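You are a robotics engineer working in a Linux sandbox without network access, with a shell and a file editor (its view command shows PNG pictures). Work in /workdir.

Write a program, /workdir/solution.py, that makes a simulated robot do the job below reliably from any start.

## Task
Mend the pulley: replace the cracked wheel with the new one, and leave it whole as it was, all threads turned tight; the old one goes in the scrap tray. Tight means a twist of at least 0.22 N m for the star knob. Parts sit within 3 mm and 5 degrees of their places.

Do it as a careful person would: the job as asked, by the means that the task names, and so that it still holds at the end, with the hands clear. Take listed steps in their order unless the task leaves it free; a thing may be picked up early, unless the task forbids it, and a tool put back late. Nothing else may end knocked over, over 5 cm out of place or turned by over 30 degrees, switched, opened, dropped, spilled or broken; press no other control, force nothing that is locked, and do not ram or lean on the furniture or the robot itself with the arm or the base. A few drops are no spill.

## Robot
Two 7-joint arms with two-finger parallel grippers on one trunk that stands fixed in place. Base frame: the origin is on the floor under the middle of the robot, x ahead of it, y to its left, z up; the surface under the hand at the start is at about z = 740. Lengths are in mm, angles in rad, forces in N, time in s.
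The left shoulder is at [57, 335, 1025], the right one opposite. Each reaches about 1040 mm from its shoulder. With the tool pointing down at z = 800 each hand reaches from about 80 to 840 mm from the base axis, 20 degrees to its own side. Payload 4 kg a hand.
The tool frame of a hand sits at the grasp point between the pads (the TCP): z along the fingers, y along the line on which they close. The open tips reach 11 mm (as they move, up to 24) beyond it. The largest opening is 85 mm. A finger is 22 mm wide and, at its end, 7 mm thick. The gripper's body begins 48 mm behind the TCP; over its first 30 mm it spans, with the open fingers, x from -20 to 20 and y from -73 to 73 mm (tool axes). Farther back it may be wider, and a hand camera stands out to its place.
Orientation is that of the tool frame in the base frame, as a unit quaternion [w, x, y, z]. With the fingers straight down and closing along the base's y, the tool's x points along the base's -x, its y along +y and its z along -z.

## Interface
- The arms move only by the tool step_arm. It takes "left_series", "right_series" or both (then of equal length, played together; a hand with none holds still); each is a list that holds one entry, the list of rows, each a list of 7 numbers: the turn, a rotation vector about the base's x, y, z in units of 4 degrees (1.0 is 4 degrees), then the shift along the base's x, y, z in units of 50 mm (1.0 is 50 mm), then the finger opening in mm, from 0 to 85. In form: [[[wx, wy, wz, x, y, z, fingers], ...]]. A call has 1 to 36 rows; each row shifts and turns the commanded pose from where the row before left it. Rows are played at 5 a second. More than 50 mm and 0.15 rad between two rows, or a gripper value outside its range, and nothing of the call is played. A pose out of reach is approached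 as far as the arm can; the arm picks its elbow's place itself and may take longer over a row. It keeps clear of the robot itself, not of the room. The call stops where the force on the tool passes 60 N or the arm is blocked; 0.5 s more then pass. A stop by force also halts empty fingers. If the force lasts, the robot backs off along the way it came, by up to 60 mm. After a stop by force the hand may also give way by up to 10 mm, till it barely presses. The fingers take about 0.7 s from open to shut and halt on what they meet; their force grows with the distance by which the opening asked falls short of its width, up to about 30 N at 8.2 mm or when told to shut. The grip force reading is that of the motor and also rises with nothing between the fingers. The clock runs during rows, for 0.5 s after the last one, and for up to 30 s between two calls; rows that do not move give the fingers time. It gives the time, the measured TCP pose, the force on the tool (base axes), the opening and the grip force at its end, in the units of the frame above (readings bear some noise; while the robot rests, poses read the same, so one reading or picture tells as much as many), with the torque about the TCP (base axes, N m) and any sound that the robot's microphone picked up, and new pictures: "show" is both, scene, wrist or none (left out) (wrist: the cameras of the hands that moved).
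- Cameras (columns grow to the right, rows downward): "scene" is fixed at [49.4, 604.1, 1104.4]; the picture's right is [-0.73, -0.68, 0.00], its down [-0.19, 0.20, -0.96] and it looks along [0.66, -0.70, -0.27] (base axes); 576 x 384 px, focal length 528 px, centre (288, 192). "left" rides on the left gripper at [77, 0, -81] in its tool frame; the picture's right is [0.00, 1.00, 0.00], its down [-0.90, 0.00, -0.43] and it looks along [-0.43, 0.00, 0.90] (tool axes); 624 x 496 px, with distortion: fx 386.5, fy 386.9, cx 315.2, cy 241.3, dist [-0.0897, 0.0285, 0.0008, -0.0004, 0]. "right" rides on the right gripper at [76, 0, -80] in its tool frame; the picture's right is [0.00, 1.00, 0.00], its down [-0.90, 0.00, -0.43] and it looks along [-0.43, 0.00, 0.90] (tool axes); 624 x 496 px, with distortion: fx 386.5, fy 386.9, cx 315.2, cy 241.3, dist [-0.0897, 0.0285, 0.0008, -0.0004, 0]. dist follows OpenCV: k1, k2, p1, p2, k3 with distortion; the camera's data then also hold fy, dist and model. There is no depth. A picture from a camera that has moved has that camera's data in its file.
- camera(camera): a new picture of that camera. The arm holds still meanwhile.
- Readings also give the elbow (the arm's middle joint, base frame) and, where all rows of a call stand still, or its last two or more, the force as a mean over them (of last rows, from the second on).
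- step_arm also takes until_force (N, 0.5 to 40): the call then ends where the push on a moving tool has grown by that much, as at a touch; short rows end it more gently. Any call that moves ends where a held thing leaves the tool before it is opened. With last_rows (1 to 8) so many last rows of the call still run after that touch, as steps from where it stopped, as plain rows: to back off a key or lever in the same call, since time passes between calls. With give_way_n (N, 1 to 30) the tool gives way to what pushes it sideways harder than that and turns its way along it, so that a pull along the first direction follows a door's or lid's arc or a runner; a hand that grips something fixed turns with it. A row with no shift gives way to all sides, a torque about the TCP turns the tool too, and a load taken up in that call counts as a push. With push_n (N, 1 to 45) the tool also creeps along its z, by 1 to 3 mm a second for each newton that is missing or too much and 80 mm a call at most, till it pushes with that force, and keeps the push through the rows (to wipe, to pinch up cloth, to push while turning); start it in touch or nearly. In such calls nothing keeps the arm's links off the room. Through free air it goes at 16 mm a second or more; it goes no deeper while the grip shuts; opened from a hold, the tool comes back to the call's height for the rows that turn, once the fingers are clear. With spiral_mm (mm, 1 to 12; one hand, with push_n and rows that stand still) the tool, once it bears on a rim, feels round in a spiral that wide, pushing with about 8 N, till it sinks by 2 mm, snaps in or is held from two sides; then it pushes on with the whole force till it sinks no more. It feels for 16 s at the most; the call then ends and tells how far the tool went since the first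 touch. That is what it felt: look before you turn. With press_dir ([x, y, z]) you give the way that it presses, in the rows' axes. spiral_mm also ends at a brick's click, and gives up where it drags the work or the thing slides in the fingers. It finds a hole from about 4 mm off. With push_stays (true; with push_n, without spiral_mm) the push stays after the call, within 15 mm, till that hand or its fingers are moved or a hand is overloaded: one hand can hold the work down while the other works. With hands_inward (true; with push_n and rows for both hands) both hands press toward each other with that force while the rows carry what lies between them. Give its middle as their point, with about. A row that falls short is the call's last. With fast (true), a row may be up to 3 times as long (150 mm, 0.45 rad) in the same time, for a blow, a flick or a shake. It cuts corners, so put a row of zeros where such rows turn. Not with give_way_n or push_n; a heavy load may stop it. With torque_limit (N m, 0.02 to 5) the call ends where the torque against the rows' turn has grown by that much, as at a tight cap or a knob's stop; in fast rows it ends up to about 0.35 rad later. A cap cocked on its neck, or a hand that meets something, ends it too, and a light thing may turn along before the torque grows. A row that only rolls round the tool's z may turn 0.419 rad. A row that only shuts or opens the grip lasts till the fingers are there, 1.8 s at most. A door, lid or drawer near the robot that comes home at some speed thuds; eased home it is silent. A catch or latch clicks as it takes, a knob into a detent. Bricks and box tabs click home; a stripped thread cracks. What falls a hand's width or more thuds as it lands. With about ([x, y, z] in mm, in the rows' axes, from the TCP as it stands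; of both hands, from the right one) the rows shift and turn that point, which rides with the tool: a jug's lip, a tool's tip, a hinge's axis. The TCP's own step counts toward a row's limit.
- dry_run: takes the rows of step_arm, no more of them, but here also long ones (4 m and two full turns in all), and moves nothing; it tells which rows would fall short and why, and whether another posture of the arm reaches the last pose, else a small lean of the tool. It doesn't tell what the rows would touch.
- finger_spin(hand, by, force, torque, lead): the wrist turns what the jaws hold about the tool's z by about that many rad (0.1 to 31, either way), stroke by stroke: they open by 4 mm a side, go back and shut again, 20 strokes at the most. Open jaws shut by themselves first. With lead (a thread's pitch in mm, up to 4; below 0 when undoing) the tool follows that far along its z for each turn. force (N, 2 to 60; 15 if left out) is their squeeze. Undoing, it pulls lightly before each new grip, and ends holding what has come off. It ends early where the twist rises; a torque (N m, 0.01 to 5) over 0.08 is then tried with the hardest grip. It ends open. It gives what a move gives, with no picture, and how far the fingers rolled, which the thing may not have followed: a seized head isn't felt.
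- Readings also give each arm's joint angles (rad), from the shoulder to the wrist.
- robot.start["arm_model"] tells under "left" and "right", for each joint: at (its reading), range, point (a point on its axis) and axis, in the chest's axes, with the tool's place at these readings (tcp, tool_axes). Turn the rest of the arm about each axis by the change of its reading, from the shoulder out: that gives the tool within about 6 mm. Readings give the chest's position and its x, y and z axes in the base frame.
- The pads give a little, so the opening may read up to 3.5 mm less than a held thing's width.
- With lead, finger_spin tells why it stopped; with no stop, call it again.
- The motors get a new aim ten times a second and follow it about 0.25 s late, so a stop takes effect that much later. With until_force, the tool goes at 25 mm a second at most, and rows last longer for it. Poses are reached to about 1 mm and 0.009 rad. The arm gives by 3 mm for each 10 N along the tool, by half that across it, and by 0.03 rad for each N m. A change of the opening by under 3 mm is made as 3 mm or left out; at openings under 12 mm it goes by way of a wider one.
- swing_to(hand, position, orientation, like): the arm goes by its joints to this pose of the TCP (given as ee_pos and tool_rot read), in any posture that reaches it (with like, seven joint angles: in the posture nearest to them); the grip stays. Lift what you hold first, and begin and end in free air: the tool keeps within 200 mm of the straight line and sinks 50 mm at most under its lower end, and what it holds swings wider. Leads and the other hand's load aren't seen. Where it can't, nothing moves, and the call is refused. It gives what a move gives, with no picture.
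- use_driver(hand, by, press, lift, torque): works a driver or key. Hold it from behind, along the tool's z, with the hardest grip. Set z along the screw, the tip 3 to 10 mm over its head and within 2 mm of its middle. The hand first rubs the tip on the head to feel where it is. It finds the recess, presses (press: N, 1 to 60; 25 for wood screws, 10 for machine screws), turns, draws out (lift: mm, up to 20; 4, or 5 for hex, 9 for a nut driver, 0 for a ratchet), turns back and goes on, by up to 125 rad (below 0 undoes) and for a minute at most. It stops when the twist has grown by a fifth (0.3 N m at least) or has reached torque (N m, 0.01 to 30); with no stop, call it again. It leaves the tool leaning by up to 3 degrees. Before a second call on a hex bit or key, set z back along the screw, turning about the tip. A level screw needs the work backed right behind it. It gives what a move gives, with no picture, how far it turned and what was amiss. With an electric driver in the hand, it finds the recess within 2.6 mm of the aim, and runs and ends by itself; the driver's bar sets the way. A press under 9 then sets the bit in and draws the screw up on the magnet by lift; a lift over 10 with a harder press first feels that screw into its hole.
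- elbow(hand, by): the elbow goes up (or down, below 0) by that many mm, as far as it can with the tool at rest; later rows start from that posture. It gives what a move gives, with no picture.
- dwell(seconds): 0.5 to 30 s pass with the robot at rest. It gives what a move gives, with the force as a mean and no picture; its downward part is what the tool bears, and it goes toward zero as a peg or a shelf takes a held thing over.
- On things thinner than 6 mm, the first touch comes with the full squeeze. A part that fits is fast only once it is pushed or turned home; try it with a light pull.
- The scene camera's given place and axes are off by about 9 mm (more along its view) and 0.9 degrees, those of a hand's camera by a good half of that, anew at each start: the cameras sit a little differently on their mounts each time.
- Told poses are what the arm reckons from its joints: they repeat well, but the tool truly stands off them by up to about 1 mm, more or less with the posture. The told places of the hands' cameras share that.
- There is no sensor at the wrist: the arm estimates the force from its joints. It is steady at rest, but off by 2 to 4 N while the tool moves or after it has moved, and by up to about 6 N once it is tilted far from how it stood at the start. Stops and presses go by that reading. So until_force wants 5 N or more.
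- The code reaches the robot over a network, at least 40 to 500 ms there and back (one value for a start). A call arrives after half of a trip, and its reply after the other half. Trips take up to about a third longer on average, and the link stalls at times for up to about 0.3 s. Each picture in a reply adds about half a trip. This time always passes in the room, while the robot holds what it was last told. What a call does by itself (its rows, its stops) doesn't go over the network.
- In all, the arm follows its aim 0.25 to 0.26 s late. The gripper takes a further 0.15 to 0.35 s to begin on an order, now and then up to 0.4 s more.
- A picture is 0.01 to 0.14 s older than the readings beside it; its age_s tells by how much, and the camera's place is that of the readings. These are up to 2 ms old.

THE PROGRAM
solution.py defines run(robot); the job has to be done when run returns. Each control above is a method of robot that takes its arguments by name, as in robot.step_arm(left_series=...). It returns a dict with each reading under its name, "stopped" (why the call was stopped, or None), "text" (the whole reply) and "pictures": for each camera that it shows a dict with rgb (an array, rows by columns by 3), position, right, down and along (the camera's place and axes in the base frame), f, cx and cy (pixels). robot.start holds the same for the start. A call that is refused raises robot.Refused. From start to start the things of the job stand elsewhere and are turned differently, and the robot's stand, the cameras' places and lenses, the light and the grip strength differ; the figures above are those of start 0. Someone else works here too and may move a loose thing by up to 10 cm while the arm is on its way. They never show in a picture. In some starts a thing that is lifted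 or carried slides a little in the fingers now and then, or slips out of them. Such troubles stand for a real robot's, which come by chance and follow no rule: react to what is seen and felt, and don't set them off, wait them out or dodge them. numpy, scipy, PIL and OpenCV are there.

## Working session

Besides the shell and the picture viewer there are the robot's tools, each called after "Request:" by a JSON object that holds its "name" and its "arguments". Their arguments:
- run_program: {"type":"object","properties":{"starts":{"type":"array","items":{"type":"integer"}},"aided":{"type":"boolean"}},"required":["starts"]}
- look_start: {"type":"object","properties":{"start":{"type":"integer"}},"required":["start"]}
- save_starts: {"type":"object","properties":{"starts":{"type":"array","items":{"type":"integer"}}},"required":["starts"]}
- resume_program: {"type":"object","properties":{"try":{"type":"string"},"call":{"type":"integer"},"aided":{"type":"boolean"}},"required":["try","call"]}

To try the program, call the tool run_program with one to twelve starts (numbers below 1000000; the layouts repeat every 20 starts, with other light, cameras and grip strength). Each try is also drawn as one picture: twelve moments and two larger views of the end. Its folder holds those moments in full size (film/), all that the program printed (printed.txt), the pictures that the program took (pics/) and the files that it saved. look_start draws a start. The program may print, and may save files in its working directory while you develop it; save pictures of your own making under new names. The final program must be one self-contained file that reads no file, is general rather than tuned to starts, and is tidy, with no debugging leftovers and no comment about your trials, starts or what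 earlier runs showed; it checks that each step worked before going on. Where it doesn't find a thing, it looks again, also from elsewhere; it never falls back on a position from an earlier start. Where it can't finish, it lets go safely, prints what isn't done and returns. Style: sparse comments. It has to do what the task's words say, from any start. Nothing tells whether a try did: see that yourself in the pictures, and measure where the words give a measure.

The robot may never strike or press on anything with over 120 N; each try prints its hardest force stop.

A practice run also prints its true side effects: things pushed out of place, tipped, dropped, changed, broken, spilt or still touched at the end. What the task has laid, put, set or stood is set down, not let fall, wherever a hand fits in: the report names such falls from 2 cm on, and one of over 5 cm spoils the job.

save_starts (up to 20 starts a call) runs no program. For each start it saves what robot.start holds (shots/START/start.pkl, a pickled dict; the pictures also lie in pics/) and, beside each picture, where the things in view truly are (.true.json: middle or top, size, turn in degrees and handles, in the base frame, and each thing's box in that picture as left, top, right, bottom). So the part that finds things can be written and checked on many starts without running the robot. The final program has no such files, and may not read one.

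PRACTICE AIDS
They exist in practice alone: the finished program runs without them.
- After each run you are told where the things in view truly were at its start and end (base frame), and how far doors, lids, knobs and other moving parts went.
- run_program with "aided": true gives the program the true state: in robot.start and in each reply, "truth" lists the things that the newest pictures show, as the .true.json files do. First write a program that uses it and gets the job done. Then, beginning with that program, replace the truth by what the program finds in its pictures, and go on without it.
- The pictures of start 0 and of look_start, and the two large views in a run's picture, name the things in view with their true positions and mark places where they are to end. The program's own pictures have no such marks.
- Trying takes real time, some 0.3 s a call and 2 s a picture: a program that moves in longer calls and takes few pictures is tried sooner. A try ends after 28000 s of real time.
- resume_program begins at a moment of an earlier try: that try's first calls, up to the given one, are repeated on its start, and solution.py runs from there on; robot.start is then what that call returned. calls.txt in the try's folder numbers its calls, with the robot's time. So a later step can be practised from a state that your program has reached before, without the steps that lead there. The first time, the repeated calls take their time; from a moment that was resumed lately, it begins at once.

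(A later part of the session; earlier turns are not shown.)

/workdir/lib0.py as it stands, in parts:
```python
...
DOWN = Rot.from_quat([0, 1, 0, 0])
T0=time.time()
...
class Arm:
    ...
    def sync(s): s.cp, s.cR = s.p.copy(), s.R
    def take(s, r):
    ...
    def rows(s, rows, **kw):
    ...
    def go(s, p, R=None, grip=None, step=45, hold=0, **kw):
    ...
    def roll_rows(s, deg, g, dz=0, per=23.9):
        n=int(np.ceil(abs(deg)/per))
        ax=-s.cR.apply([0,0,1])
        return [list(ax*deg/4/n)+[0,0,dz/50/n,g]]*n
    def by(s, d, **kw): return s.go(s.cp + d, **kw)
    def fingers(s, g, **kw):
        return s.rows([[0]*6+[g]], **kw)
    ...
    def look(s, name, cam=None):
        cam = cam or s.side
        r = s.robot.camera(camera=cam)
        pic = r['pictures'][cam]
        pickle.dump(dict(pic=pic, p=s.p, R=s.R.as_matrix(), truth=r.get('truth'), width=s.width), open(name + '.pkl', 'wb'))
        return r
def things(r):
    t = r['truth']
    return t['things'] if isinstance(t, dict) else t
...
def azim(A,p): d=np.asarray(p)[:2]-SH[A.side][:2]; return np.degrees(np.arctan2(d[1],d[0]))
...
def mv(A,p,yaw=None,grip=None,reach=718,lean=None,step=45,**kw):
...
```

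View /workdir/view/a.png

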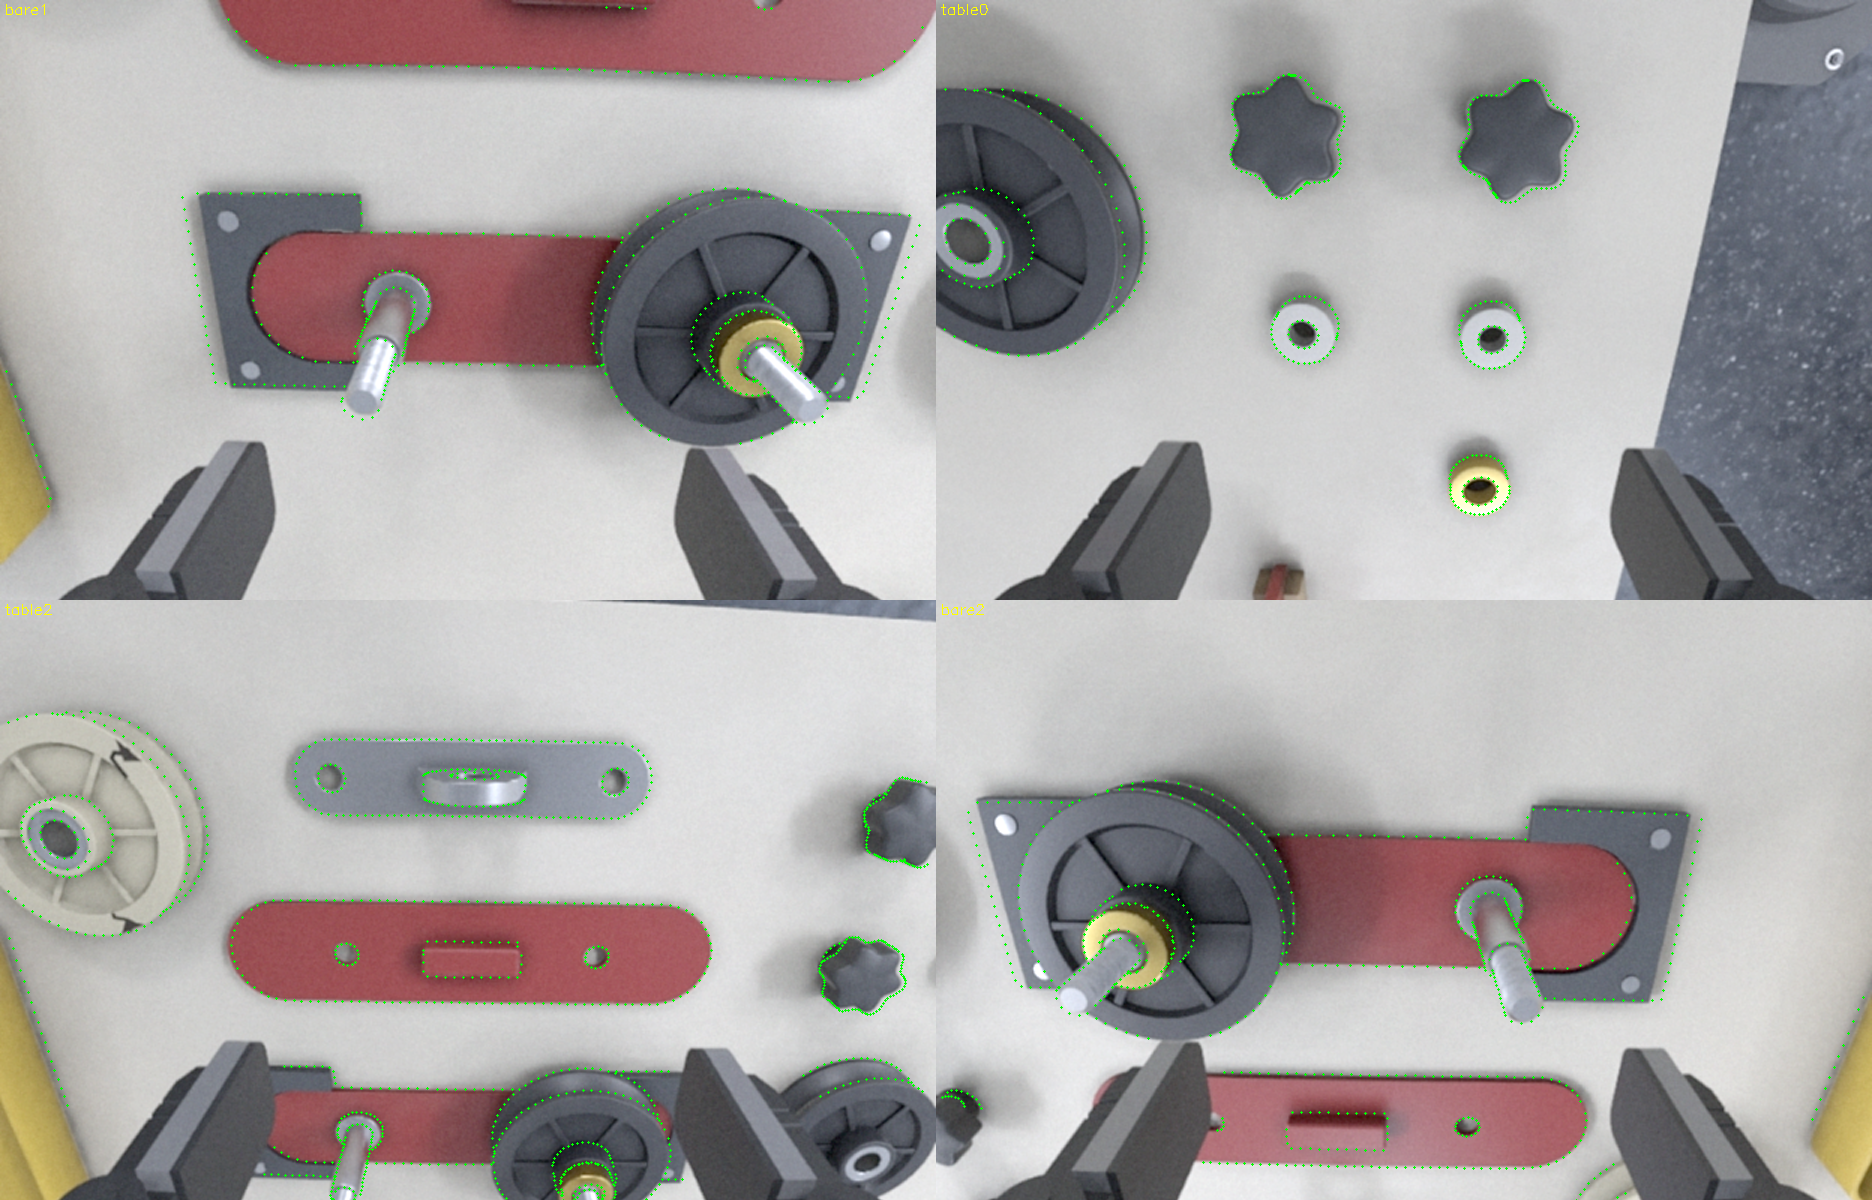

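```bash
cd /workdir && cat > exp.py <<'EOF'
import sys
def find(r,name,ztop=9999):
    return [t for t in things(r) if t['name']==name and 'centre' in t and t['centre'][2]<ztop]
def run(robot):
    sys.stdout=open('log.txt','w',buffering=1)
    L = Arm(robot,'left')
    c=np.array(find(robot.start,'side plate')[0]['centre']); print('pulley',c)
    var={645:'A',545:'B',595:'C'}[int(round((c[0]-45)/50)*50+45)]
    if var=='C' and c[1]<20: var='D'
    print('variant',var)
    B=c+[0,58,0]
    def knob(r):
        k=[t for t in find(r,'star knob') if abs(t['centre'][1]-c[1]+58)>10]
        return (k[0]['centre'],k[0]['yaw'],k[0]['tilt']) if k else None
    def lg(tag,A=L): print(tag,'rt %.0f'%(time.time()-T0),'t',A.r['time'],'p',A.p,'e',A.p-A.cp,'yaw %.1f'%(A.R*DOWN.inv()).as_euler('zyx',degrees=True)[0],'f',A.f,'tq',A.tq,'w',A.width,'gf',A.r[A.side+'_grasp_force'],'q',A.q[[2,6]],knob(A.r))
    f=azim(L,B)
    mv(L,[B[0],B[1],880],f+30,grip=48); r=L.look('over'); k=np.array(knob(r)[0]); print(k)
    mv(L,[k[0],k[1],838],step=10); lg('at'); L.fingers(0); lg('shut')
    for i in range(6): L.rows(L.roll_rows(1,0)); lg('undo1')
    L.rows([Z+[46]]+L.roll_rows(-6,46))
    for i in range(8):
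        L.rows([Z+[0]]+L.roll_rows(290,0,dz=1.2)+([Z+[46]]+L.roll_rows(-290,46) if i<7 else [])); lg('undo')
    L.by([0,0,25],step=5); L.look('off'); lg('off')
    if var=='D': L.by([1.5,1,0])
    L.by([0,0,-30],step=2,until_force=6); lg('touch'); L.look('on')
    if var=='C':
        for i in range(6):
            r=L.take(robot.finger_spin(hand='left',by=31,force=30,torque=0.35,lead=1.5)); print([l for l in r['text'].split('\n') if not l.startswith(('left_','right_','chest'))]); L.sync(); lg('spin')
            if r['stopped']: break
        L.grip=46; L.go([k[0],k[1],838])
        L.fingers(0)
    else:
        for i in range(12):
            if var=='B': r=L.rows(L.roll_rows(-290,0),push_n=6,torque_limit=0.3)
            else: r=L.rows(L.roll_rows(-290,0,dz=-1.2),torque_limit=0.3)
            lg('do')
            if r['stopped']: break
            L.rows([Z+[46]]+L.roll_rows(290,46)+[Z+[0]]); lg('  back')
    L.fingers(46); lg('open'); L.look('tight')
    y=(L.R*DOWN.inv()).as_euler('zyx',degrees=True)[0]
    L.rows(L.roll_rows(200-(y-f)%360,46)); lg('mid'); L.rows(L.roll_rows(-10,46)); lg('free'); L.fingers(0); lg('shut')
    for i in range(14): L.rows(L.roll_rows(-1 if i<8 else -4,0)); lg('t%d'%i)
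    L.fingers(46); lg('open'); L.by([0,0,50]); lg('end')
EOF
cat lib0.py exp.py > solution.py
```

```text
(no output)
```

Request:
{"name": "run_program", "arguments": {"starts": [0,2,4,7], "aided": true}}

```text
start 0: the program ran to its end; ended at 211 s after 59 calls; force stops 0; side effects: none; picture: runs/009_start0/film.png
truly, at the start (base frame, mm): side plate middle [645.0, 90.0, 796.0], turned -90.0 degrees; hanger middle [645.0, 90.0, 824.0], turned -90.0 degrees; wheel middle [645.0, 148.0, 764.0], turned -90.0 degrees; spacer middle [645.0, 148.0, 798.0], turned -90.0 degrees; wheel middle [643.0, 301.0, 756.0], turned -154.0 degrees; spacer middle [645.0, 32.0, 798.0], turned -90.0 degrees; star knob middle [645.0, 148.0, 819.0], turned -90.0 degrees; star knob middle [645.0, 32.0, 819.0], turned -90.0 degrees; cracked wheel middle [645.0, 32.0, 764.0], turned -90.0 degrees; scrap tray top [640.0, -200.0, 744.0], turned -90.0 degrees; scrap tray middle [640.0, -200.0, 757.0], turned -90.0 degrees; pulley frame middle [645.0, 90.0, 780.0], turned -90.0 degrees; locking comb middle [560.0, 545.0, 763.0], turned 0.0 degrees
truly, at the end (base frame, mm): side plate middle [645.0, 91.0, 796.0], turned -90.0 degrees; hanger middle [645.0, 91.0, 824.0], turned -90.0 degrees; wheel middle [645.0, 149.0, 764.0], turned -90.0 degrees; spacer middle [645.0, 149.0, 798.0], turned -90.0 degrees; wheel middle [643.0, 301.0, 756.0], turned -154.0 degrees; spacer middle [644.0, 33.0, 798.0], turned -90.0 degrees; star knob middle [645.0, 149.0, 819.0], turned 44.0 degrees; star knob middle [644.0, 33.0, 819.0], turned -90.0 degrees; cracked wheel middle [644.0, 33.0, 764.0], turned -90.0 degrees; scrap tray top [640.0, -200.0, 744.0],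 turned -90.0 degrees; pulley frame middle [645.0, 91.0, 780.0], turned -90.0 degrees; leaflet middle [936.0, 106.0, 873.0], turned -80.0 degrees; scrap tray middle [640.0, -200.0, 757.0], turned -90.0 degrees; locking comb middle [560.0, 545.0, 763.0], turned 0.0 degrees

start 2: the program ran to its end; ended at 203 s after 55 calls; force stops 0; side effects: none; picture: runs/009_start2/film.png
truly, at the start (base frame, mm): side plate middle [545.0, 40.0, 796.0], turned -90.0 degrees; hanger middle [545.0, 40.0, 824.0], turned -90.0 degrees; wheel middle [545.0, 98.0, 764.0], turned -90.0 degrees; spacer middle [545.0, 98.0, 798.0], turned -90.0 degrees; wheel middle [615.0, 339.0, 756.0], turned -117.0 degrees; star knob middle [545.0, 98.0, 819.0], turned -90.0 degrees; star knob middle [545.0, -18.0, 819.0], turned -90.0 degrees; cracked wheel middle [545.0, -18.0, 764.0], turned -90.0 degrees; scrap tray top [540.0, -250.0, 744.0], turned -90.0 degrees; scrap tray middle [540.0, -250.0, 757.0], turned -90.0 degrees; pulley frame middle [545.0, 40.0, 780.0], turned -90.0 degrees; leaflet middle [818.0, -5.0, 873.0], turned -77.0 degrees; locking comb middle [460.0, 495.0, 763.0], turned 0.0 degrees
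truly, at the end (base frame, mm): side plate middle [545.0, 40.0, 796.0], turned -90.0 degrees; hanger middle [545.0, 40.0, 824.0], turned -89.0 degrees; wheel middle [545.0, 99.0, 764.0], turned -90.0 degrees; spacer middle [545.0, 98.0, 798.0], turned -90.0 degrees; wheel middle [615.0, 339.0, 756.0], turned -117.0 degrees; spacer middle [545.0, -18.0, 798.0], turned -89.0 degrees; star knob middle [545.0, 98.0, 822.0], turned 24.0 degrees; star knob middle [545.0, -18.0, 819.0], turned -90.0 degrees; cracked wheel middle [546.0, -18.0, 764.0], turned -90.0 degrees; scrap tray top [540.0, -250.0, 744.0], turned -90.0 degrees; pulley frame middle [545.0, 40.0, 780.0], turned -90.0 degrees; leaflet middle [818.0, -5.0, 873.0], turned -77.0 degrees; scrap tray middle [540.0, -250.0, 757.0], turned -90.0 degrees; locking comb middle [460.0, 495.0, 763.0], turned 0.0 degrees

start 4: the program ran to its end; ended at 307 s after 49 calls; force stops 0; side effects: none; picture: runs/009_start4/film.png
truly, at the start (base frame, mm): side plate middle [595.0, 40.0, 796.0], turned -90.0 degrees; hanger middle [595.0, 40.0, 824.0], turned -90.0 degrees; wheel middle [595.0, 98.0, 764.0], turned -90.0 degrees; spacer middle [595.0, 98.0, 798.0], turned -90.0 degrees; wheel middle [565.0, 264.0, 756.0], turned -18.0 degrees; spacer middle [595.0, -18.0, 798.0], turned -90.0 degrees; star knob middle [595.0, 98.0, 819.0], turned -90.0 degrees; star knob middle [595.0, -18.0, 819.0], turned -90.0 degrees; cracked wheel middle [595.0, -18.0, 764.0], turned -90.0 degrees; scrap tray top [590.0, -250.0, 744.0], turned -90.0 degrees; scrap tray middle [590.0, -250.0, 757.0], turned -90.0 degrees; pulley frame middle [595.0, 40.0, 780.0], turned -90.0 degrees; locking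 comb middle [510.0, 495.0, 763.0], turned 0.0 degrees
truly, at the end (base frame, mm): side plate middle [595.0, 40.0, 796.0], turned -91.0 degrees; hanger middle [595.0, 40.0, 824.0], turned -90.0 degrees; wheel middle [595.0, 98.0, 764.0], turned -91.0 degrees; spacer middle [595.0, 98.0, 798.0], turned -91.0 degrees; wheel middle [565.0, 264.0, 756.0], turned -18.0 degrees; spacer middle [594.0, -18.0, 798.0], turned -91.0 degrees; star knob middle [595.0, 98.0, 819.0], turned 41.0 degrees; star knob middle [594.0, -18.0, 819.0], turned -90.0 degrees; cracked wheel middle [594.0, -18.0, 764.0], turned -91.0 degrees; scrap tray top [590.0, -250.0, 744.0], turned -90.0 degrees; pulley frame middle [595.0, 40.0, 780.0], turned -91.0 degrees; leaflet middle [801.0, 107.0, 873.0], turned -92.0 degrees; scrap tray middle [590.0, -250.0, 757.0], turned -90.0 degrees; locking comb middle [510.0, 495.0, 763.0], turned 0.0 degrees

start 7: the program ran to its end; ended at 215 s after 62 calls; force stops 0; side effects: none; picture: runs/009_start7/film.png
truly, at the start (base frame, mm): side plate middle [595.0, -10.0, 796.0], turned -90.0 degrees; hanger middle [595.0, -10.0, 824.0], turned -90.0 degrees; wheel middle [595.0, 48.0, 764.0], turned -90.0 degrees; spacer middle [595.0, 48.0, 798.0], turned -90.0 degrees; wheel middle [552.0, 210.0, 756.0], turned -144.0 degrees; spacer middle [595.0, -68.0, 798.0], turned -90.0 degrees; star knob middle [595.0, 48.0, 819.0], turned -90.0 degrees; star knob middle [595.0, -68.0, 819.0], turned -90.0 degrees; cracked wheel middle [595.0, -68.0, 764.0], turned -90.0 degrees; scrap tray top [590.0, -300.0, 744.0], turned -90.0 degrees; scrap tray middle [590.0, -300.0, 757.0], turned -90.0 degrees; pulley frame middle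 [595.0, -10.0, 780.0], turned -90.0 degrees; locking comb middle [510.0, 445.0, 763.0], turned 0.0 degrees
truly, at the end (base frame, mm): side plate middle [595.0, -10.0, 796.0], turned -91.0 degrees; hanger middle [595.0, -10.0, 824.0], turned -90.0 degrees; wheel middle [596.0, 48.0, 764.0], turned -91.0 degrees; spacer middle [595.0, 48.0, 798.0], turned -91.0 degrees; wheel middle [552.0, 210.0, 756.0], turned -144.0 degrees; spacer middle [594.0, -68.0, 798.0], turned -91.0 degrees; star knob middle [596.0, 48.0, 819.0], turned 117.0 degrees; star knob middle [594.0, -68.0, 819.0], turned -90.0 degrees; cracked wheel middle [594.0, -68.0, 764.0], turned -91.0 degrees; scrap tray top [590.0, -300.0, 744.0], turned -90.0 degrees; pulley frame middle [595.0, -10.0, 780.0], turned -91.0 degrees; leaflet middle [849.0, 76.0, 873.0], turned -93.0 degrees; scrap tray middle [590.0, -300.0, 757.0], turned -90.0 degrees
```

```bash
cd /workdir && cat runs/009_start0/log.txt | grep -v 'back rt' | sed 's/ rt [0-9]* / /; s/  */ /g' | cut -c1-230
```

```text
pulley [645. 90. 796.]
variant A
[645. 148. 819.]
at t 3.8 p [644.4 148.4 838. ] e [-0.6 0.4 -0. ] yaw 12.6 f [0. 2. 2.4] tq [-0.35 0.21 0.33] w 48.5 gf 0.0 q [-0.76 2.22] ([645.0, 148.0, 819.0], -90.0, 0)
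shut t 5.5 p [645. 147.9 837.9] e [-0. -0.1 -0.1] yaw 12.7 f [-0.8 4.1 2. ] tq [-0.94 0.15 0.61] w 34.1 gf 30.5 q [-0.76 2.22] ([645.0, 148.0, 819.0], -90.0, 0)
undo1 t 6.3 p [645. 147.8 837.9] e [-0. -0.2 -0.1] yaw 13.6 f [-0.1 2.7 2.5] tq [-0.05 0.23 0.46] w 34.1 gf 30.1 q [-0.76 2.21] ([645.0, 148.0, 819.0], -89.0, 0)
undo1 t 7.1 p [645. 147.8 837.9] e [-0. -0.2 -0.1] yaw 14.7 f [-0.6 0.8 1.3] tq [-0.09 -0.05 0.34] w 34.1 gf 30.1 q [-0.75 2.19] ([645.0, 148.0, 819.0], -88.0, 0)
undo1 t 7.9 p [645. 147.8 837.8] e [-0. -0.2 -0.2] yaw 15.6 f [-1.1 0.4 1.9] tq [ 0.2 -0.08 0.22] w 34.1 gf 30.0 q [-0.75 2.18] ([645.0, 148.0, 819.0], -87.0, 0)
undo1 t 8.7 p [645.1 147.8 837.8] e [ 0.1 -0.2 -0.2] yaw 16.6 f [-0.7 1.2 2.8] tq [0.08 0.02 0.27] w 34.1 gf 29.6 q [-0.74 2.17] ([645.0, 148.0, 819.0], -87.0, 0)
undo1 t 9.5 p [645. 147.8 837.8] e [-0. -0.2 -0.2] yaw 17.4 f [0.4 0.5 2.5] tq [0.22 0.22 0.26] w 34.1 gf 29.7 q [-0.74 2.15] ([645.0, 148.0, 819.0], -86.0, 0)
undo1 t 10.3 p [645. 147.8 837.9] e [-0. -0.2 -0.1] yaw 18.6 f [-0.5 1.5 2.2] tq [0.2 0.01 0.2 ] w 34.1 gf 30.1 q [-0.74 2.13] ([645.0, 148.0, 819.0], -85.0, 0)
undo t 22.4 p [645.2 148.4 839.5] e [0.2 0.4 0.3] yaw 12.9 f [0.4 2. 2.2] tq [-0.2 0.12 0.19] w 46.8 gf 0.0 q [-0.93 2.15] ([644.0, 148.0, 820.0], -155.0, 0)
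undo t 32.6 p [645.1 148.7 841.1] e [0.1 0.7 0.7] yaw 12.7 f [0.9 2.7 1.2] tq [-0.48 0.2 0.18] w 46.3 gf 0.2 q [-1.06 2.1 ] ([644.0, 148.0, 821.0], 135.0, 0)
undo t 43.1 p [645.4 148.5 842.2] e [0.4 0.5 0.6] yaw 12.7 f [0.6 0.9 0.8] tq [-0.16 0.22 0.12] w 46.1 gf 0.0 q [-0.94 2.15] ([644.0, 148.0, 822.0], 66.0, 0)
undo t 53.5 p [645. 149. 843.7] e [-0. 1. 0.9] yaw 12.4 f [1.6 1.9 0.6] tq [-0.22 0.21 0.28] w 45.6 gf 0.0 q [-1.17 2.07] ([644.0, 148.0, 824.0], -6.0, 0)
undo t 63.8 p [645. 148.1 844.6] e [-0. 0.1 0.6] yaw 12.7 f [0.9 1.4 0.2] tq [-0.13 0.08 0.18] w 46.3 gf 0.0 q [-0.93 2.16] ([645.0, 148.0, 825.0], -74.0, 0)
undo t 74.3 p [645.2 148.5 845.7] e [0.2 0.5 0.5] yaw 12.9 f [0.4 2.3 0. ] tq [-0.22 0.09 0.18] w 46.1 gf 0.0 q [-1.17 2.07] ([645.0, 148.0, 826.0], -144.0, 0)
undo t 84.6 p [644.7 148.2 847.8] e [-0.3 0.2 1.4] yaw 12.7 f [ 1.2 0.3 -0.2] tq [0.05 0.28 0.02] w 45.6 gf 0.0 q [-0.94 2.15] ([645.0, 148.0, 827.0], 144.0, 0)
undo t 90.9 p [644.9 147.7 848.3] e [-0.1 -0.3 0.7] yaw -57.4 f [-0.2 -0.9 -0.2] tq [-0.08 0.17 0.29] w 34.1 gf 29.9 q [ 1.06 -1.93] ([645.0, 149.0, 828.0], 75.0, 0)
off t 93.2 p [644.5 148.3 873.3] e [-0.5 0.3 0.7] yaw -57.4 f [1.6 2.8 0.1] tq [-0.2 0.26 0.24] w 34.1 gf 30.0 q [ 1.06 -1.95] ([644.0, 149.0, 853.0], 75.0, 0)
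 touch
touch t 97.1 p [644.9 147.7 848.3] e [-0.1 -0.3 0. ] yaw -57.4 f [0.8 1.8 2.3] tq [-0.26 0.11 0.16] w 34.1 gf 29.6 q [ 1.04 -1.94] ([645.0, 149.0, 828.0], 76.0, 0)
do t 104.3 p [645.1 148.5 846.4] e [ 0.1 0.5 -0.7] yaw 12.7 f [0.6 3.4 0.3] tq [0.11 0. 0.13] w 34.1 gf 29.8 q [-0.97 2.15] ([645.0, 149.0, 827.0], 146.0, 0)
do t 116.4 p [644.8 148.6 845.5] e [-0.2 0.6 -0.4] yaw 12.6 f [-1.7 2.3 1. ] tq [-0.11 0.17 0.2 ] w 34.8 gf 29.1 q [-1.13 2.08] ([645.0, 149.0, 825.0], -145.0, 0)
do t 127.8 p [644.5 148.4 843.8] e [-0.5 0.4 -0.9] yaw 12.6 f [-3. 2. 1.1] tq [-0.07 0.09 0.11] w 34.8 gf 29.3 q [-0.99 2.13] ([645.0, 148.0, 824.0], -75.0, 0)
do t 139.8 p [644.6 148.4 842.4] e [-0.4 0.4 -1.1] yaw 12.7 f [-0.8 2.1 0.7] tq [-0.14 0.04 0.28] w 34.1 gf 29.5 q [-1.13 2.08] ([645.0, 149.0, 823.0], -5.0, 0)
do t 153.9 p [644.7 148.3 841.4] e [-0.3 0.3 -0.9] yaw 12.5 f [-0.5 2.3 1.7] tq [-0.07 -0.16 0.27] w 34.3 gf 30.6 q [-0.98 2.14] ([645.0, 149.0, 822.0], 64.0, 0)
do t 167.9 p [644.9 148.4 839.4] e [-0.1 0.4 -1.7] yaw 12.7 f [-1. 3.8 0.4] tq [-0.17 0.25 0.22] w 34.8 gf 29.7 q [-1.13 2.08] ([645.0, 149.0, 820.0], 134.0, 0)
do t 181.4 p [644.5 148.3 839. ] e [-0.5 0.3 -0.9] yaw 12.6 f [0.4 2.4 0.6] tq [-0.36 0.05 -0.04] w 34.1 gf 29.3 q [-0.98 2.13] ([645.0, 148.0, 819.0], -155.0, 0)
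 stopped: stopped in row 7 (left hand): the torque grew by the amount asked; the commanded pose is now the measured one
do t 191.5 p [645.5 148.1 837.7] e [0. 0. 0.] yaw 167.0 f [0.6 0.3 1.5] tq [0.07 0.26 0.31] w 34.3 gf 30.1 q [-0.05 -0.1 ] ([645.0, 149.0, 819.0], 69.0, 0)
open t 193.4 p [645.1 148.2 836.6] e [-0.4 0.1 -1.1] yaw 167.1 f [2. 1.4 1.5] tq [-0.18 0.4 0.47] w 46.3 gf 0.1 q [-0.05 -0.1 ] ([645.0, 149.0, 819.0], 69.0, 0)
mid t 194.4 p [645.2 147.6 837.3] e [-0.3 -0.5 -0.4] yaw -177.0 f [0.7 1.7 0.7] tq [-0.32 0.01 0.07] w 46.3 gf 0.2 q [ 0.14 -0.28] ([645.0, 149.0, 819.0], 69.0, 0)
free t 195.2 p [645.4 149. 836.7] e [-0.1 0.9 -1. ] yaw 172.8 f [0.2 0.6 0.4] tq [-0.07 0.15 0.06] w 46.3 gf 0.1 q [ 0.1 -0.12] ([645.0, 149.0, 819.0], 69.0, 0)
shut t 197.3 p [645.1 148.3 836.8] e [-0.4 0.2 -0.9] yaw 172.9 f [-0.1 1.7 3.3] tq [-0.15 0.13 0.23] w 34.1 gf 29.9 q [ 0.1 -0.13] ([645.0, 149.0, 819.0], 69.0, 0)
t0 t 198.1 p [645.1 148.3 836.7] e [-0.4 0.2 -1. ] yaw 172.0 f [ 1.2 -1.1 1.7] tq [ 0.59 0.08 -0.08] w 34.1 gf 30.0 q [ 0.1 -0.12] ([645.0, 149.0, 819.0], 68.0, 0)
t1 t 198.9 p [645. 148.4 836.7] e [-0.5 0.3 -1. ] yaw 171.1 f [1.7 1.8 1.4] tq [-0.32 0.35 0.24] w 34.1 gf 29.7 q [ 0.09 -0.1 ] ([645.0, 149.0, 819.0], 67.0, 0)
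t2 t 199.7 p [645. 148.4 836.7] e [-0.5 0.3 -1. ] yaw 170.2 f [1.8 1.8 1.3] tq [-0.5 0.31 0.29] w 34.1 gf 29.4 q [ 0.09 -0.09] ([645.0, 149.0, 819.0], 66.0, 0)
t3 t 200.6 p [645. 148.4 836.7] e [-0.5 0.3 -1. ] yaw 169.1 f [1.9 0.6 1. ] tq [ 0.2 0.12 -0.15] w 34.1 gf 30.1 q [ 0.08 -0.07] ([645.0, 149.0, 819.0], 65.0, 0)
t4 t 201.3 p [645. 148.4 836.7] e [-0.5 0.3 -1. ] yaw 168.2 f [0.9 4.1 1.4] tq [-0.61 0.23 0.32] w 34.1 gf 30.4 q [ 0.08 -0.06] ([645.0, 149.0, 819.0], 64.0, 0)
t5 t 202.2 p [645. 148.4 836.6] e [-0.5 0.3 -1.1] yaw 167.4 f [1.1 2.6 1.2] tq [-0.03 0.2 0.26] w 34.1 gf 29.9 q [ 0.07 -0.04] ([645.0, 149.0, 819.0], 63.0, 0)
t6 t 203.0 p [645.1 148.4 836.6] e [-0.4 0.3 -1.1] yaw 166.2 f [0. 1.4 1.5] tq [ 0.12 -0.01 0.21] w 34.1 gf 29.8 q [ 0.07 -0.02] ([645.0, 149.0, 819.0], 62.0, 0)
t7 t 203.8 p [645.1 148.4 836.6] e [-0.4 0.3 -1.1] yaw 165.2 f [-0.1 1.3 1. ] tq [ 0.24 -0.03 0.29] w 34.1 gf 29.7 q [ 0.07 -0.01] ([645.0, 149.0, 819.0], 61.0, 0)
t8 t 204.8 p [645.3 148.5 836.6] e [-0.2 0.4 -1.1] yaw 161.6 f [0.1 0.4 2.6] tq [ 0.13 -0.01 0.26] w 34.1 gf 30.0 q [0.05 0.04] ([645.0, 149.0, 819.0], 58.0, 0)
t9 t 205.6 p [645.3 148.5 836.6] e [-0.2 0.4 -1.1] yaw 157.6 f [ 0. -0.5 2.8] tq [ 0.42 -0.06 0.65] w 34.1 gf 29.8 q [0.03 0.1 ] ([645.0, 149.0, 819.0], 54.0, 0)
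t10 t 206.4 p [645.3 148.5 836.6] e [-0.2 0.4 -1.1] yaw 153.9 f [ 0.8 -0.1 2.9] tq [0.1 0.24 0.78] w 34.1 gf 29.7 q [0.02 0.16] ([645.0, 149.0, 819.0], 50.0, 0)
t11 t 207.2 p [645.4 148.5 836.6] e [-0.1 0.4 -1.1] yaw 150.2 f [0.7 0.3 2.1] tq [0.12 0.2 0.82] w 34.1 gf 30.1 q [0. 0.22] ([645.0, 149.0, 819.0], 47.0, 0)
t12 t 208.0 p [645.3 148.5 836.5] e [-0.2 0.4 -1.2] yaw 145.9 f [0.7 0.5 0.5] tq [0.04 0.2 0.85] w 34.1 gf 30.5 q [-0.02 0.28] ([645.0, 149.0, 819.0], 44.0, 0)
t13 t 208.8 p [645.3 148.5 836.5] e [-0.2 0.4 -1.2] yaw 141.9 f [1.2 1.2 0.7] tq [-0.1 0.19 0.75] w 34.3 gf 29.2 q [-0.03 0.34] ([645.0, 149.0, 819.0], 44.0, 0)
open t 210.1 p [645.3 148.5 836.5] e [-0.2 0.4 -1.2] yaw 141.0 f [1.3 1.8 0.2] tq [-0.18 0.19 0.33] w 45.6 gf 0.0 q [-0.04 0.36] ([645.0, 149.0, 819.0], 44.0, 0)
end t 211.1 p [644.6 148.3 886.6] e [-0.9 0.2 -1.1] yaw 141.0 f [ 0.2 0.4 -1.6] tq [-0.24 0.27 0.21] w 45.6 gf 0.1 q [-0.04 0.36] ([645.0, 149.0, 819.0], 44.0, 0)
```

```bash
cd /workdir && for s in 2 4 7; do cat runs/009_start$s/log.txt | grep -v 'back rt' | grep -v '^undo ' | grep -v '^t[0-6] ' | sed 's/ rt [0-9]* / /; s/  */ /g; s/ q \[[^]]*\]//; s/ e \[[^]]*\]//' | cut -c1-330; done
```

```text
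pulley [545. 40. 796.]
variant B
[545. 98. 819.]
at t 3.7 p [545. 97.9 838.2] yaw 4.4 f [ 0.2 -1.9 -0.3] tq [0.45 0. 0.35] w 48.5 gf 0.1 ([545.0, 98.0, 819.0], -90.0, 0)
shut t 5.4 p [545. 98.1 838.4] yaw 4.5 f [-0.5 -0.5 1. ] tq [0.7 0.02 0.54] w 34.8 gf 37.8 ([545.0, 98.0, 819.0], -90.0, 0)
undo1 t 6.3 p [545. 98.1 838.3] yaw 5.4 f [-0.6 -0.9 0.6] tq [ 0.2 -0.03 0.32] w 34.8 gf 38.1 ([545.0, 98.0, 819.0], -89.0, 0)
undo1 t 7.1 p [545. 98. 838.3] yaw 6.4 f [ 0.8 -0.5 1. ] tq [0.44 0.22 0.41] w 34.8 gf 37.6 ([545.0, 98.0, 819.0], -88.0, 0)
undo1 t 8.0 p [545. 98. 838.2] yaw 7.5 f [ 0.2 -0.8 1.1] tq [0.58 0.28 0.31] w 34.8 gf 37.1 ([545.0, 98.0, 819.0], -87.0, 0)
undo1 t 8.8 p [545. 98. 838.2] yaw 8.4 f [ 1. -2. 0.2] tq [0.49 0.14 0.16] w 34.8 gf 37.9 ([545.0, 98.0, 819.0], -86.0, 0)
undo1 t 9.7 p [544.9 98. 838.2] yaw 9.3 f [ 1.3 -0.6 0.9] tq [0.47 0.26 0.19] w 34.8 gf 38.4 ([545.0, 98.0, 819.0], -86.0, 0)
undo1 t 10.5 p [544.9 98. 838.2] yaw 10.2 f [ 1.4 -1.8 -0.4] tq [0.53 0.15 0.17] w 34.8 gf 37.9 ([545.0, 98.0, 819.0], -85.0, 0)
off t 90.9 p [544.9 97.2 873.4] yaw -65.8 f [ 2.1 -0.5 -1.1] tq [0.16 0.3 0.26] w 34.0 gf 38.3 ([544.0, 98.0, 853.0], 70.0, 0)
 touch
touch t 95.0 p [545.4 97.2 848.4] yaw -65.3 f [ 0.3 -0.3 -0.6] tq [0.03 0.22 0.3 ] w 34.0 gf 37.9 ([544.0, 98.0, 828.0], 71.0, 0)
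do t 103.4 p [545.9 98.2 847.1] yaw 4.6 f [1.1 0.1 5.5] tq [0.24 0.28 0.01] w 34.0 gf 38.3 ([545.0, 98.0, 826.0], 140.0, 0)
do t 119.2 p [545.4 98.1 841.6] yaw 4.6 f [-1.4 0.4 6.4] tq [0.13 0.2 0.34] w 34.8 gf 37.4 ([545.0, 98.0, 825.0], -150.0, 0)
do t 135.1 p [545.5 97.9 836.4] yaw 4.7 f [-0.4 -0.5 5.5] tq [0.32 0.19 0.13] w 34.8 gf 37.6 ([545.0, 98.0, 824.0], -80.0, 0)
do t 151.9 p [545.5 97.9 831.7] yaw 4.6 f [-1.3 -0.7 5.1] tq [0.43 0.21 0.27] w 33.5 gf 37.4 ([545.0, 98.0, 823.0], -10.0, 0)
do t 167.9 p [546.1 98. 830.2] yaw 4.9 f [-1.4 0.5 7. ] tq [-0.09 -0.09 0.23] w 34.5 gf 37.5 ([546.0, 98.0, 822.0], 58.0, 0)
 stopped: stopped in row 3 (left hand): the torque grew by the amount asked; the commanded pose is now the measured one
do t 181.7 p [547.6 102.9 827. ] yaw -105.7 f [ 1.3 1.4 -1.1] tq [ 0.61 -0.36 0.29] w 33.5 gf 38.1 ([546.0, 98.0, 822.0], 27.0, 0)
open t 183.0 p [547.5 101.5 827.1] yaw -105.7 f [ 1.7 -1.4 -0.4] tq [0.37 0.17 0.46] w 45.5 gf 0.1 ([546.0, 98.0, 822.0], 27.0, 0)
mid t 184.8 p [553.9 100.4 831.4] yaw 174.2 f [ 8.7 -2. 2.8] tq [0.08 0.32 0.39] w 45.5 gf 1.1 ([521.0, 98.0, 825.0], 28.0, 17)
free t 185.7 p [554. 98.8 832.2] yaw 164.3 f [ 8.8 -3.7 2.2] tq [0.02 0.23 0.47] w 46.0 gf 0.4 ([516.0, 98.0, 826.0], 28.0, 20)
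shut t 187.2 p [551.8 98.8 830.2] yaw 163.6 f [ 6. -4.4 1.8] tq [0.36 0.02 0.28] w 0.0 gf 29.9 ([521.0, 98.0, 825.0], 28.0, 17)
t7 t 194.0 p [551.9 98.5 830.2] yaw 155.8 f [ 5.6 -5. 0. ] tq [0.16 0.18 0.41] w 0.0 gf 30.0 ([521.0, 98.0, 825.0], 28.0, 17)
t8 t 194.8 p [551.7 98.2 830.2] yaw 151.5 f [ 6.2 -3.6 0.7] tq [ 0.13 -0.01 0.31] w 0.0 gf 29.8 ([521.0, 98.0, 825.0], 28.0, 17)
t9 t 195.7 p [551.8 99.5 830. ] yaw 148.0 f [ 5.6 -3.4 0.4] tq [ 0.38 -0.06 0.2 ] w 0.0 gf 30.5 ([521.0, 98.0, 825.0], 28.0, 16)
t10 t 196.6 p [551.8 99.1 830.3] yaw 143.9 f [ 6.1 -3.2 1.6] tq [0.1 0.03 0.42] w 0.0 gf 29.6 ([521.0, 98.0, 825.0], 28.0, 17)
t11 t 197.4 p [551.8 99.4 830.6] yaw 140.0 f [ 6.3 -3.3 0.3] tq [0.17 0.02 0.3 ] w 0.0 gf 29.8 ([521.0, 98.0, 825.0], 28.0, 17)
t12 t 198.4 p [552. 98.9 830.6] yaw 136.0 f [ 5.8 -3.8 1.6] tq [0.26 0.13 0.18] w 0.0 gf 30.0 ([521.0, 98.0, 825.0], 28.0, 17)
t13 t 199.3 p [552.1 98. 830.8] yaw 131.8 f [ 6. -3. 1.5] tq [-0.03 0.21 0.24] w 0.0 gf 30.1 ([521.0, 98.0, 825.0], 28.0, 17)
open t 201.6 p [557.1 99.2 832.6] yaw 131.6 f [ 6.1 -0.3 0.3] tq [0.29 0.11 0.19] w 46.8 gf 0.1 ([517.0, 98.0, 826.0], 24.0, 20)
end t 202.6 p [546.8 101.2 876.7] yaw 132.1 f [ 1.9 -1.4 0.4] tq [0.26 0.27 0.23] w 46.0 gf 0.1 ([545.0, 98.0, 822.0], 24.0, 0)
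pulley [595. 40. 796.]
variant C
[595. 98. 819.]
at t 4.7 p [595.3 98.2 838.5] yaw 6.7 f [0.7 0.2 2.3] tq [0.02 0.28 0.1 ] w 48.4 gf 0.0 ([595.0, 98.0, 819.0], -90.0, 0)
shut t 6.5 p [595.1 98. 839. ] yaw 6.7 f [ 1.7 -0.6 2.1] tq [-0.42 0.19 0.23] w 34.8 gf 35.0 ([595.0, 98.0, 819.0], -90.0, 0)
undo1 t 7.4 p [595.1 98.1 839. ] yaw 7.3 f [ 0.9 -0.6 1.9] tq [ 0.18 0.14 -0.07] w 34.8 gf 35.1 ([595.0, 98.0, 819.0], -89.0, 0)
undo1 t 9.0 p [595.1 98. 838.9] yaw 8.4 f [0.1 1. 3. ] tq [-0.2 0.2 0.06] w 34.8 gf 34.7 ([595.0, 98.0, 819.0], -89.0, 0)
undo1 t 9.9 p [595.1 98. 838.8] yaw 9.3 f [-0.4 2.7 5.7] tq [-0.23 0.27 0.16] w 34.8 gf 34.8 ([595.0, 98.0, 819.0], -88.0, 0)
undo1 t 10.8 p [595. 98. 838.8] yaw 10.3 f [-0.2 1.4 5.1] tq [-0.02 0.26 0. ] w 34.8 gf 34.5 ([595.0, 98.0, 819.0], -87.0, 0)
undo1 t 11.7 p [595.1 98. 838.8] yaw 11.1 f [-0.6 1.5 3.6] tq [-0.42 0.13 0.06] w 34.8 gf 35.3 ([595.0, 98.0, 819.0], -86.0, 0)
undo1 t 12.6 p [595. 98.1 838.8] yaw 12.3 f [-1. 0.5 3.6] tq [ 0.12 0.12 -0.05] w 34.8 gf 34.9 ([595.0, 98.0, 819.0], -85.0, 0)
off t 94.3 p [595.3 97.6 874.2] yaw -63.6 f [-0.3 -1.2 -1.5] tq [ 0.18 0.07 -0.21] w 34.1 gf 34.1 ([595.0, 98.0, 854.0], 74.0, 0)
 touch
touch t 98.2 p [595.5 97.9 847.5] yaw -63.6 f [-1. -1.3 1.5] tq [ 0.21 -0.05 0.14] w 34.1 gf 34.7 ([595.0, 98.0, 828.0], 74.0, 0)
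['time: 167.1', 'fingers rolled: 17.977', 'strokes: 6']
spin t 167.1 p [595.1 98. 844.5] yaw -13.6 f [-0.2 -1.6 -1.2] tq [ 0.27 0.02 -0.01] w 51.3 gf 0.0 ([595.0, 98.0, 823.0], 123.0, 0)
['time: 229.5', 'fingers rolled: 12.915', 'strokes: 5']
spin t 229.5 p [594.8 98.4 842.1] yaw -34.0 f [-0.4 -0.5 0.1] tq [ 0.21 -0.06 0.03] w 51.3 gf 0.1 ([595.0, 98.0, 820.0], 101.0, 0)
['time: 283.6', 'fingers rolled: 6.946', 'strokes: 5', 'stopped: the twist at the wrist rose to the torque asked for']
spin t 283.6 p [594.4 98.3 841.5] yaw 157.7 f [-1.7 -0.9 0.9] tq [ 0.23 -0.19 -0.1 ] w 51.3 gf 0.1 ([595.0, 98.0, 819.0], 53.0, 0)
open t 288.4 p [594.7 98.2 837.9] yaw 157.7 f [-1. -0.6 1.6] tq [ 0.18 -0.08 0.05] w 46.0 gf 0.0 ([595.0, 98.0, 819.0], 53.0, 0)
mid t 289.6 p [595.7 98.1 837.8] yaw 177.0 f [-0.9 -1.1 -0.5] tq [ 0.08 -0.19 -0.13] w 46.0 gf 0.0 ([595.0, 98.0, 819.0], 53.0, 0)
free t 290.5 p [595.5 97.7 838.2] yaw 166.4 f [-1.1 -0.8 -0.2] tq [ 0.02 -0.13 -0.1 ] w 46.0 gf 0.1 ([595.0, 98.0, 819.0], 53.0, 0)
shut t 292.0 p [595.2 98.1 837.8] yaw 166.4 f [-0.3 -0.5 -0.4] tq [-0.29 -0.12 -0.17] w 34.8 gf 34.3 ([595.0, 98.0, 819.0], 53.0, 0)
t7 t 299.1 p [595.3 98. 837.8] yaw 159.4 f [-0.5 -3. -0.4] tq [ 0.52 -0.04 0.33] w 34.1 gf 35.2 ([595.0, 98.0, 819.0], 52.0, 0)
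t8 t 299.9 p [595.6 98. 837.8] yaw 155.6 f [-1.6 -2.7 0. ] tq [ 0.1 -0.21 0.58] w 33.7 gf 34.5 ([595.0, 98.0, 819.0], 50.0, 0)
t9 t 300.9 p [595.7 98. 837.8] yaw 151.8 f [-1.7 -1.5 0.6] tq [ 0.01 -0.18 0.69] w 34.1 gf 34.5 ([595.0, 98.0, 819.0], 48.0, 0)
t10 t 301.7 p [595.8 97.9 837.8] yaw 147.9 f [-1.5 -1.4 0.5] tq [ 0.03 -0.13 0.75] w 34.1 gf 34.9 ([595.0, 98.0, 819.0], 45.0, 0)
t11 t 302.6 p [595.6 98. 837.8] yaw 144.4 f [-1. -2. 0.4] tq [ 0.13 -0.12 0.87] w 34.1 gf 34.7 ([595.0, 98.0, 819.0], 42.0, 0)
t12 t 303.5 p [595.6 98.1 837.7] yaw 139.8 f [ 0.2 -0.9 0.2] tq [-0.01 0.1 0.62] w 34.3 gf 34.8 ([595.0, 98.0, 819.0], 42.0, 0)
t13 t 304.4 p [595.4 98.3 837.7] yaw 135.5 f [-1.2 -0.9 0.5] tq [ 0.06 -0.08 0.46] w 34.8 gf 34.7 ([595.0, 98.0, 819.0], 42.0, 0)
open t 305.7 p [595.4 98.2 837.8] yaw 134.5 f [-1.5 -0.7 -0.1] tq [ 0.08 -0.16 -0.03] w 46.0 gf 0.1 ([595.0, 98.0, 819.0], 41.0, 0)
end t 306.8 p [595. 98.4 887.9] yaw 134.5 f [-0.7 -1.3 -0.7] tq [ 0.23 -0.04 -0.05] w 46.0 gf 0.1 ([595.0, 98.0, 819.0], 41.0, 0)
pulley [595. -10. 796.]
variant D
[595. 48. 819.]
at t 5.2 p [594.5 47.7 838.5] yaw 2.1 f [ 1.3 -1.9 -0.4] tq [0.33 0.18 0.08] w 48.5 gf 0.0 ([595.0, 48.0, 819.0], -90.0, 0)
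shut t 7.0 p [594.7 48.3 838.7] yaw 2.2 f [ 2.1 -0.8 1.5] tq [0.82 0.38 0.16] w 34.8 gf 44.1 ([595.0, 48.0, 819.0], -90.0, 0)
undo1 t 8.0 p [594.7 48.2 838.7] yaw 3.0 f [-0.8 -1.2 -0.5] tq [ 0.84 -0.03 -0.15] w 34.8 gf 43.8 ([595.0, 48.0, 819.0], -89.0, 0)
undo1 t 8.7 p [594.8 48.2 838.7] yaw 3.9 f [ 1. -1.9 1.2] tq [ 0.71 0.05 -0.12] w 34.8 gf 43.9 ([595.0, 48.0, 819.0], -88.0, 0)
undo1 t 9.5 p [594.8 48.1 838.6] yaw 4.9 f [ 0.5 -0.3 1.6] tq [-0.07 0.13 -0.03] w 34.8 gf 43.5 ([595.0, 48.0, 819.0], -87.0, 0)
undo1 t 10.3 p [594.7 48.2 838.6] yaw 5.8 f [ 2.7 -2.9 1.8] tq [ 0.58 0.33 -0.15] w 34.8 gf 43.4 ([595.0, 48.0, 819.0], -87.0, 0)
undo1 t 11.1 p [594.7 48.1 838.6] yaw 6.7 f [ 2. -1.5 0.8] tq [ 0.38 0.32 -0.13] w 34.8 gf 44.1 ([595.0, 48.0, 819.0], -86.0, 0)
undo1 t 11.8 p [594.7 48.2 838.6] yaw 7.9 f [ 1.1 -2.7 0.8] tq [ 0.59 0.25 -0.14] w 34.8 gf 43.5 ([595.0, 48.0, 819.0], -85.0, 0)
off t 93.2 p [594.8 48. 873.4] yaw -67.8 f [ 0.8 -1.7 2.3] tq [0.33 0.09 0.03] w 34.3 gf 43.6 ([595.0, 48.0, 851.0], 74.0, 1)
 touch
touch t 97.3 p [596.5 49.2 853.6] yaw -67.8 f [ 1.2 -0.9 0.5] tq [0.14 0.16 0.08] w 34.3 gf 42.8 ([597.0, 49.0, 831.0], 74.0, 1)
do t 102.2 p [596.3 48.7 853.3] yaw 1.8 f [-2. -2.6 3.7] tq [0.16 0.28 0.05] w 34.3 gf 42.8 ([596.0, 48.0, 831.0], 144.0, 2)
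do t 113.8 p [596.2 48.3 851.7] yaw 1.8 f [-2.4 -2.3 2.7] tq [0.51 0.24 0. ] w 34.8 gf 44.0 ([596.0, 48.0, 827.0], -150.0, 0)
do t 125.9 p [595.4 48.4 849.6] yaw 1.7 f [-3.7 -3.9 2. ] tq [ 0.37 0.17 -0.03] w 34.3 gf 43.6 ([596.0, 48.0, 825.0], -80.0, 0)
do t 138.6 p [595.5 48.6 848.5] yaw 1.9 f [-3.7 -1.9 0.6] tq [0.02 0.1 0.12] w 34.1 gf 43.5 ([596.0, 48.0, 824.0], -11.0, 0)
do t 150.8 p [595.3 48.7 847.1] yaw 1.9 f [-2.7 -5.1 3.1] tq [0.48 0.38 0.1 ] w 34.8 gf 44.1 ([596.0, 48.0, 823.0], 58.0, 0)
do t 162.7 p [595.8 48.3 846.1] yaw 2.1 f [-3.2 -3. 3.4] tq [0.42 0.2 0.01] w 34.8 gf 43.8 ([596.0, 48.0, 822.0], 128.0, 0)
do t 174.5 p [596.5 48.6 844.6] yaw 1.9 f [-5.6 0.7 1.4] tq [ 0.02 0.1 -0.06] w 34.1 gf 43.4 ([596.0, 48.0, 821.0], -163.0, 0)
do t 186.9 p [596.1 48.5 843.8] yaw 1.8 f [-6.1 -1. 1.3] tq [ 0.4 -0.13 0.09] w 34.8 gf 43.8 ([596.0, 48.0, 819.0], -93.0, 0)
 stopped: stopped in row 8 (left hand): the torque grew by the amount asked; the commanded pose is now the measured one
do t 197.0 p [597. 47.6 842.9] yaw 146.2 f [-0.5 -3.3 4.3] tq [ 0.62 0.01 -0.11] w 34.1 gf 43.8 ([596.0, 48.0, 819.0], 131.0, 0)
open t 198.2 p [596.5 48.5 843.1] yaw 146.9 f [-0.6 -2.1 3.1] tq [ 0.3 -0.09 -0.03] w 46.1 gf 0.2 ([596.0, 48.0, 819.0], 131.0, 0)
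mid t 199.2 p [596.9 48.1 843.1] yaw 172.2 f [ 0.8 -3.3 1.3] tq [0.36 0.1 0.1 ] w 46.1 gf 0.0 ([596.0, 48.0, 819.0], 131.0, 0)
free t 200.0 p [596.5 47.9 842.8] yaw 161.9 f [1.8 0. 2. ] tq [-0.04 0.3 0.07] w 46.1 gf 0.1 ([596.0, 48.0, 819.0], 131.0, 0)
shut t 201.9 p [596.6 48. 842.9] yaw 161.9 f [1.5 0.3 2.9] tq [-0.2 0.37 0.3 ] w 34.8 gf 43.8 ([596.0, 48.0, 819.0], 131.0, 0)
t7 t 208.1 p [596.5 47.9 842.9] yaw 154.8 f [-0.7 -2.3 -0.3] tq [ 0.15 -0.03 0.5 ] w 34.8 gf 44.4 ([596.0, 48.0, 819.0], 124.0, 0)
t8 t 208.8 p [596.5 47.9 842.9] yaw 151.0 f [-0.2 -1.4 1.4] tq [ 0.31 -0.03 0.47] w 34.8 gf 44.0 ([596.0, 48.0, 819.0], 120.0, 0)
t9 t 209.6 p [596.5 47.7 842.9] yaw 146.9 f [ 0.7 -3.3 0.4] tq [0.46 0.16 0.36] w 34.8 gf 43.9 ([596.0, 48.0, 819.0], 120.0, 0)
t10 t 210.4 p [596.4 47.7 842.9] yaw 142.6 f [ 0. -1. -0.5] tq [0.09 0.03 0.34] w 34.8 gf 43.7 ([596.0, 48.0, 819.0], 120.0, 0)
t11 t 211.2 p [596.4 47.5 842.9] yaw 138.2 f [-0.1 -1.5 0.8] tq [0.08 0.14 0.16] w 34.1 gf 43.8 ([596.0, 48.0, 819.0], 120.0, 0)
t12 t 211.9 p [596.4 47.5 843. ] yaw 135.2 f [-0.5 -2.4 0.9] tq [0.24 0.09 0.37] w 33.6 gf 43.7 ([596.0, 48.0, 819.0], 120.0, 0)
t13 t 212.7 p [596.2 47.4 843. ] yaw 131.0 f [ 1.7 -0.8 -0.1] tq [0.07 0.35 0.58] w 34.1 gf 43.9 ([596.0, 48.0, 819.0], 117.0, 0)
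open t 213.7 p [597.4 48. 843. ] yaw 129.9 f [ 0.4 -0.7 -0.3] tq [0.12 0.11 0.06] w 46.1 gf 0.0 ([596.0, 48.0, 819.0], 117.0, 0)
end t 214.7 p [596.4 47.7 892.6] yaw 129.9 f [ 1.5 -2.7 -0.7] tq [0.46 0.28 0.01] w 46.1 gf 0.1 ([596.0, 48.0, 819.0], 117.0, 0)
```

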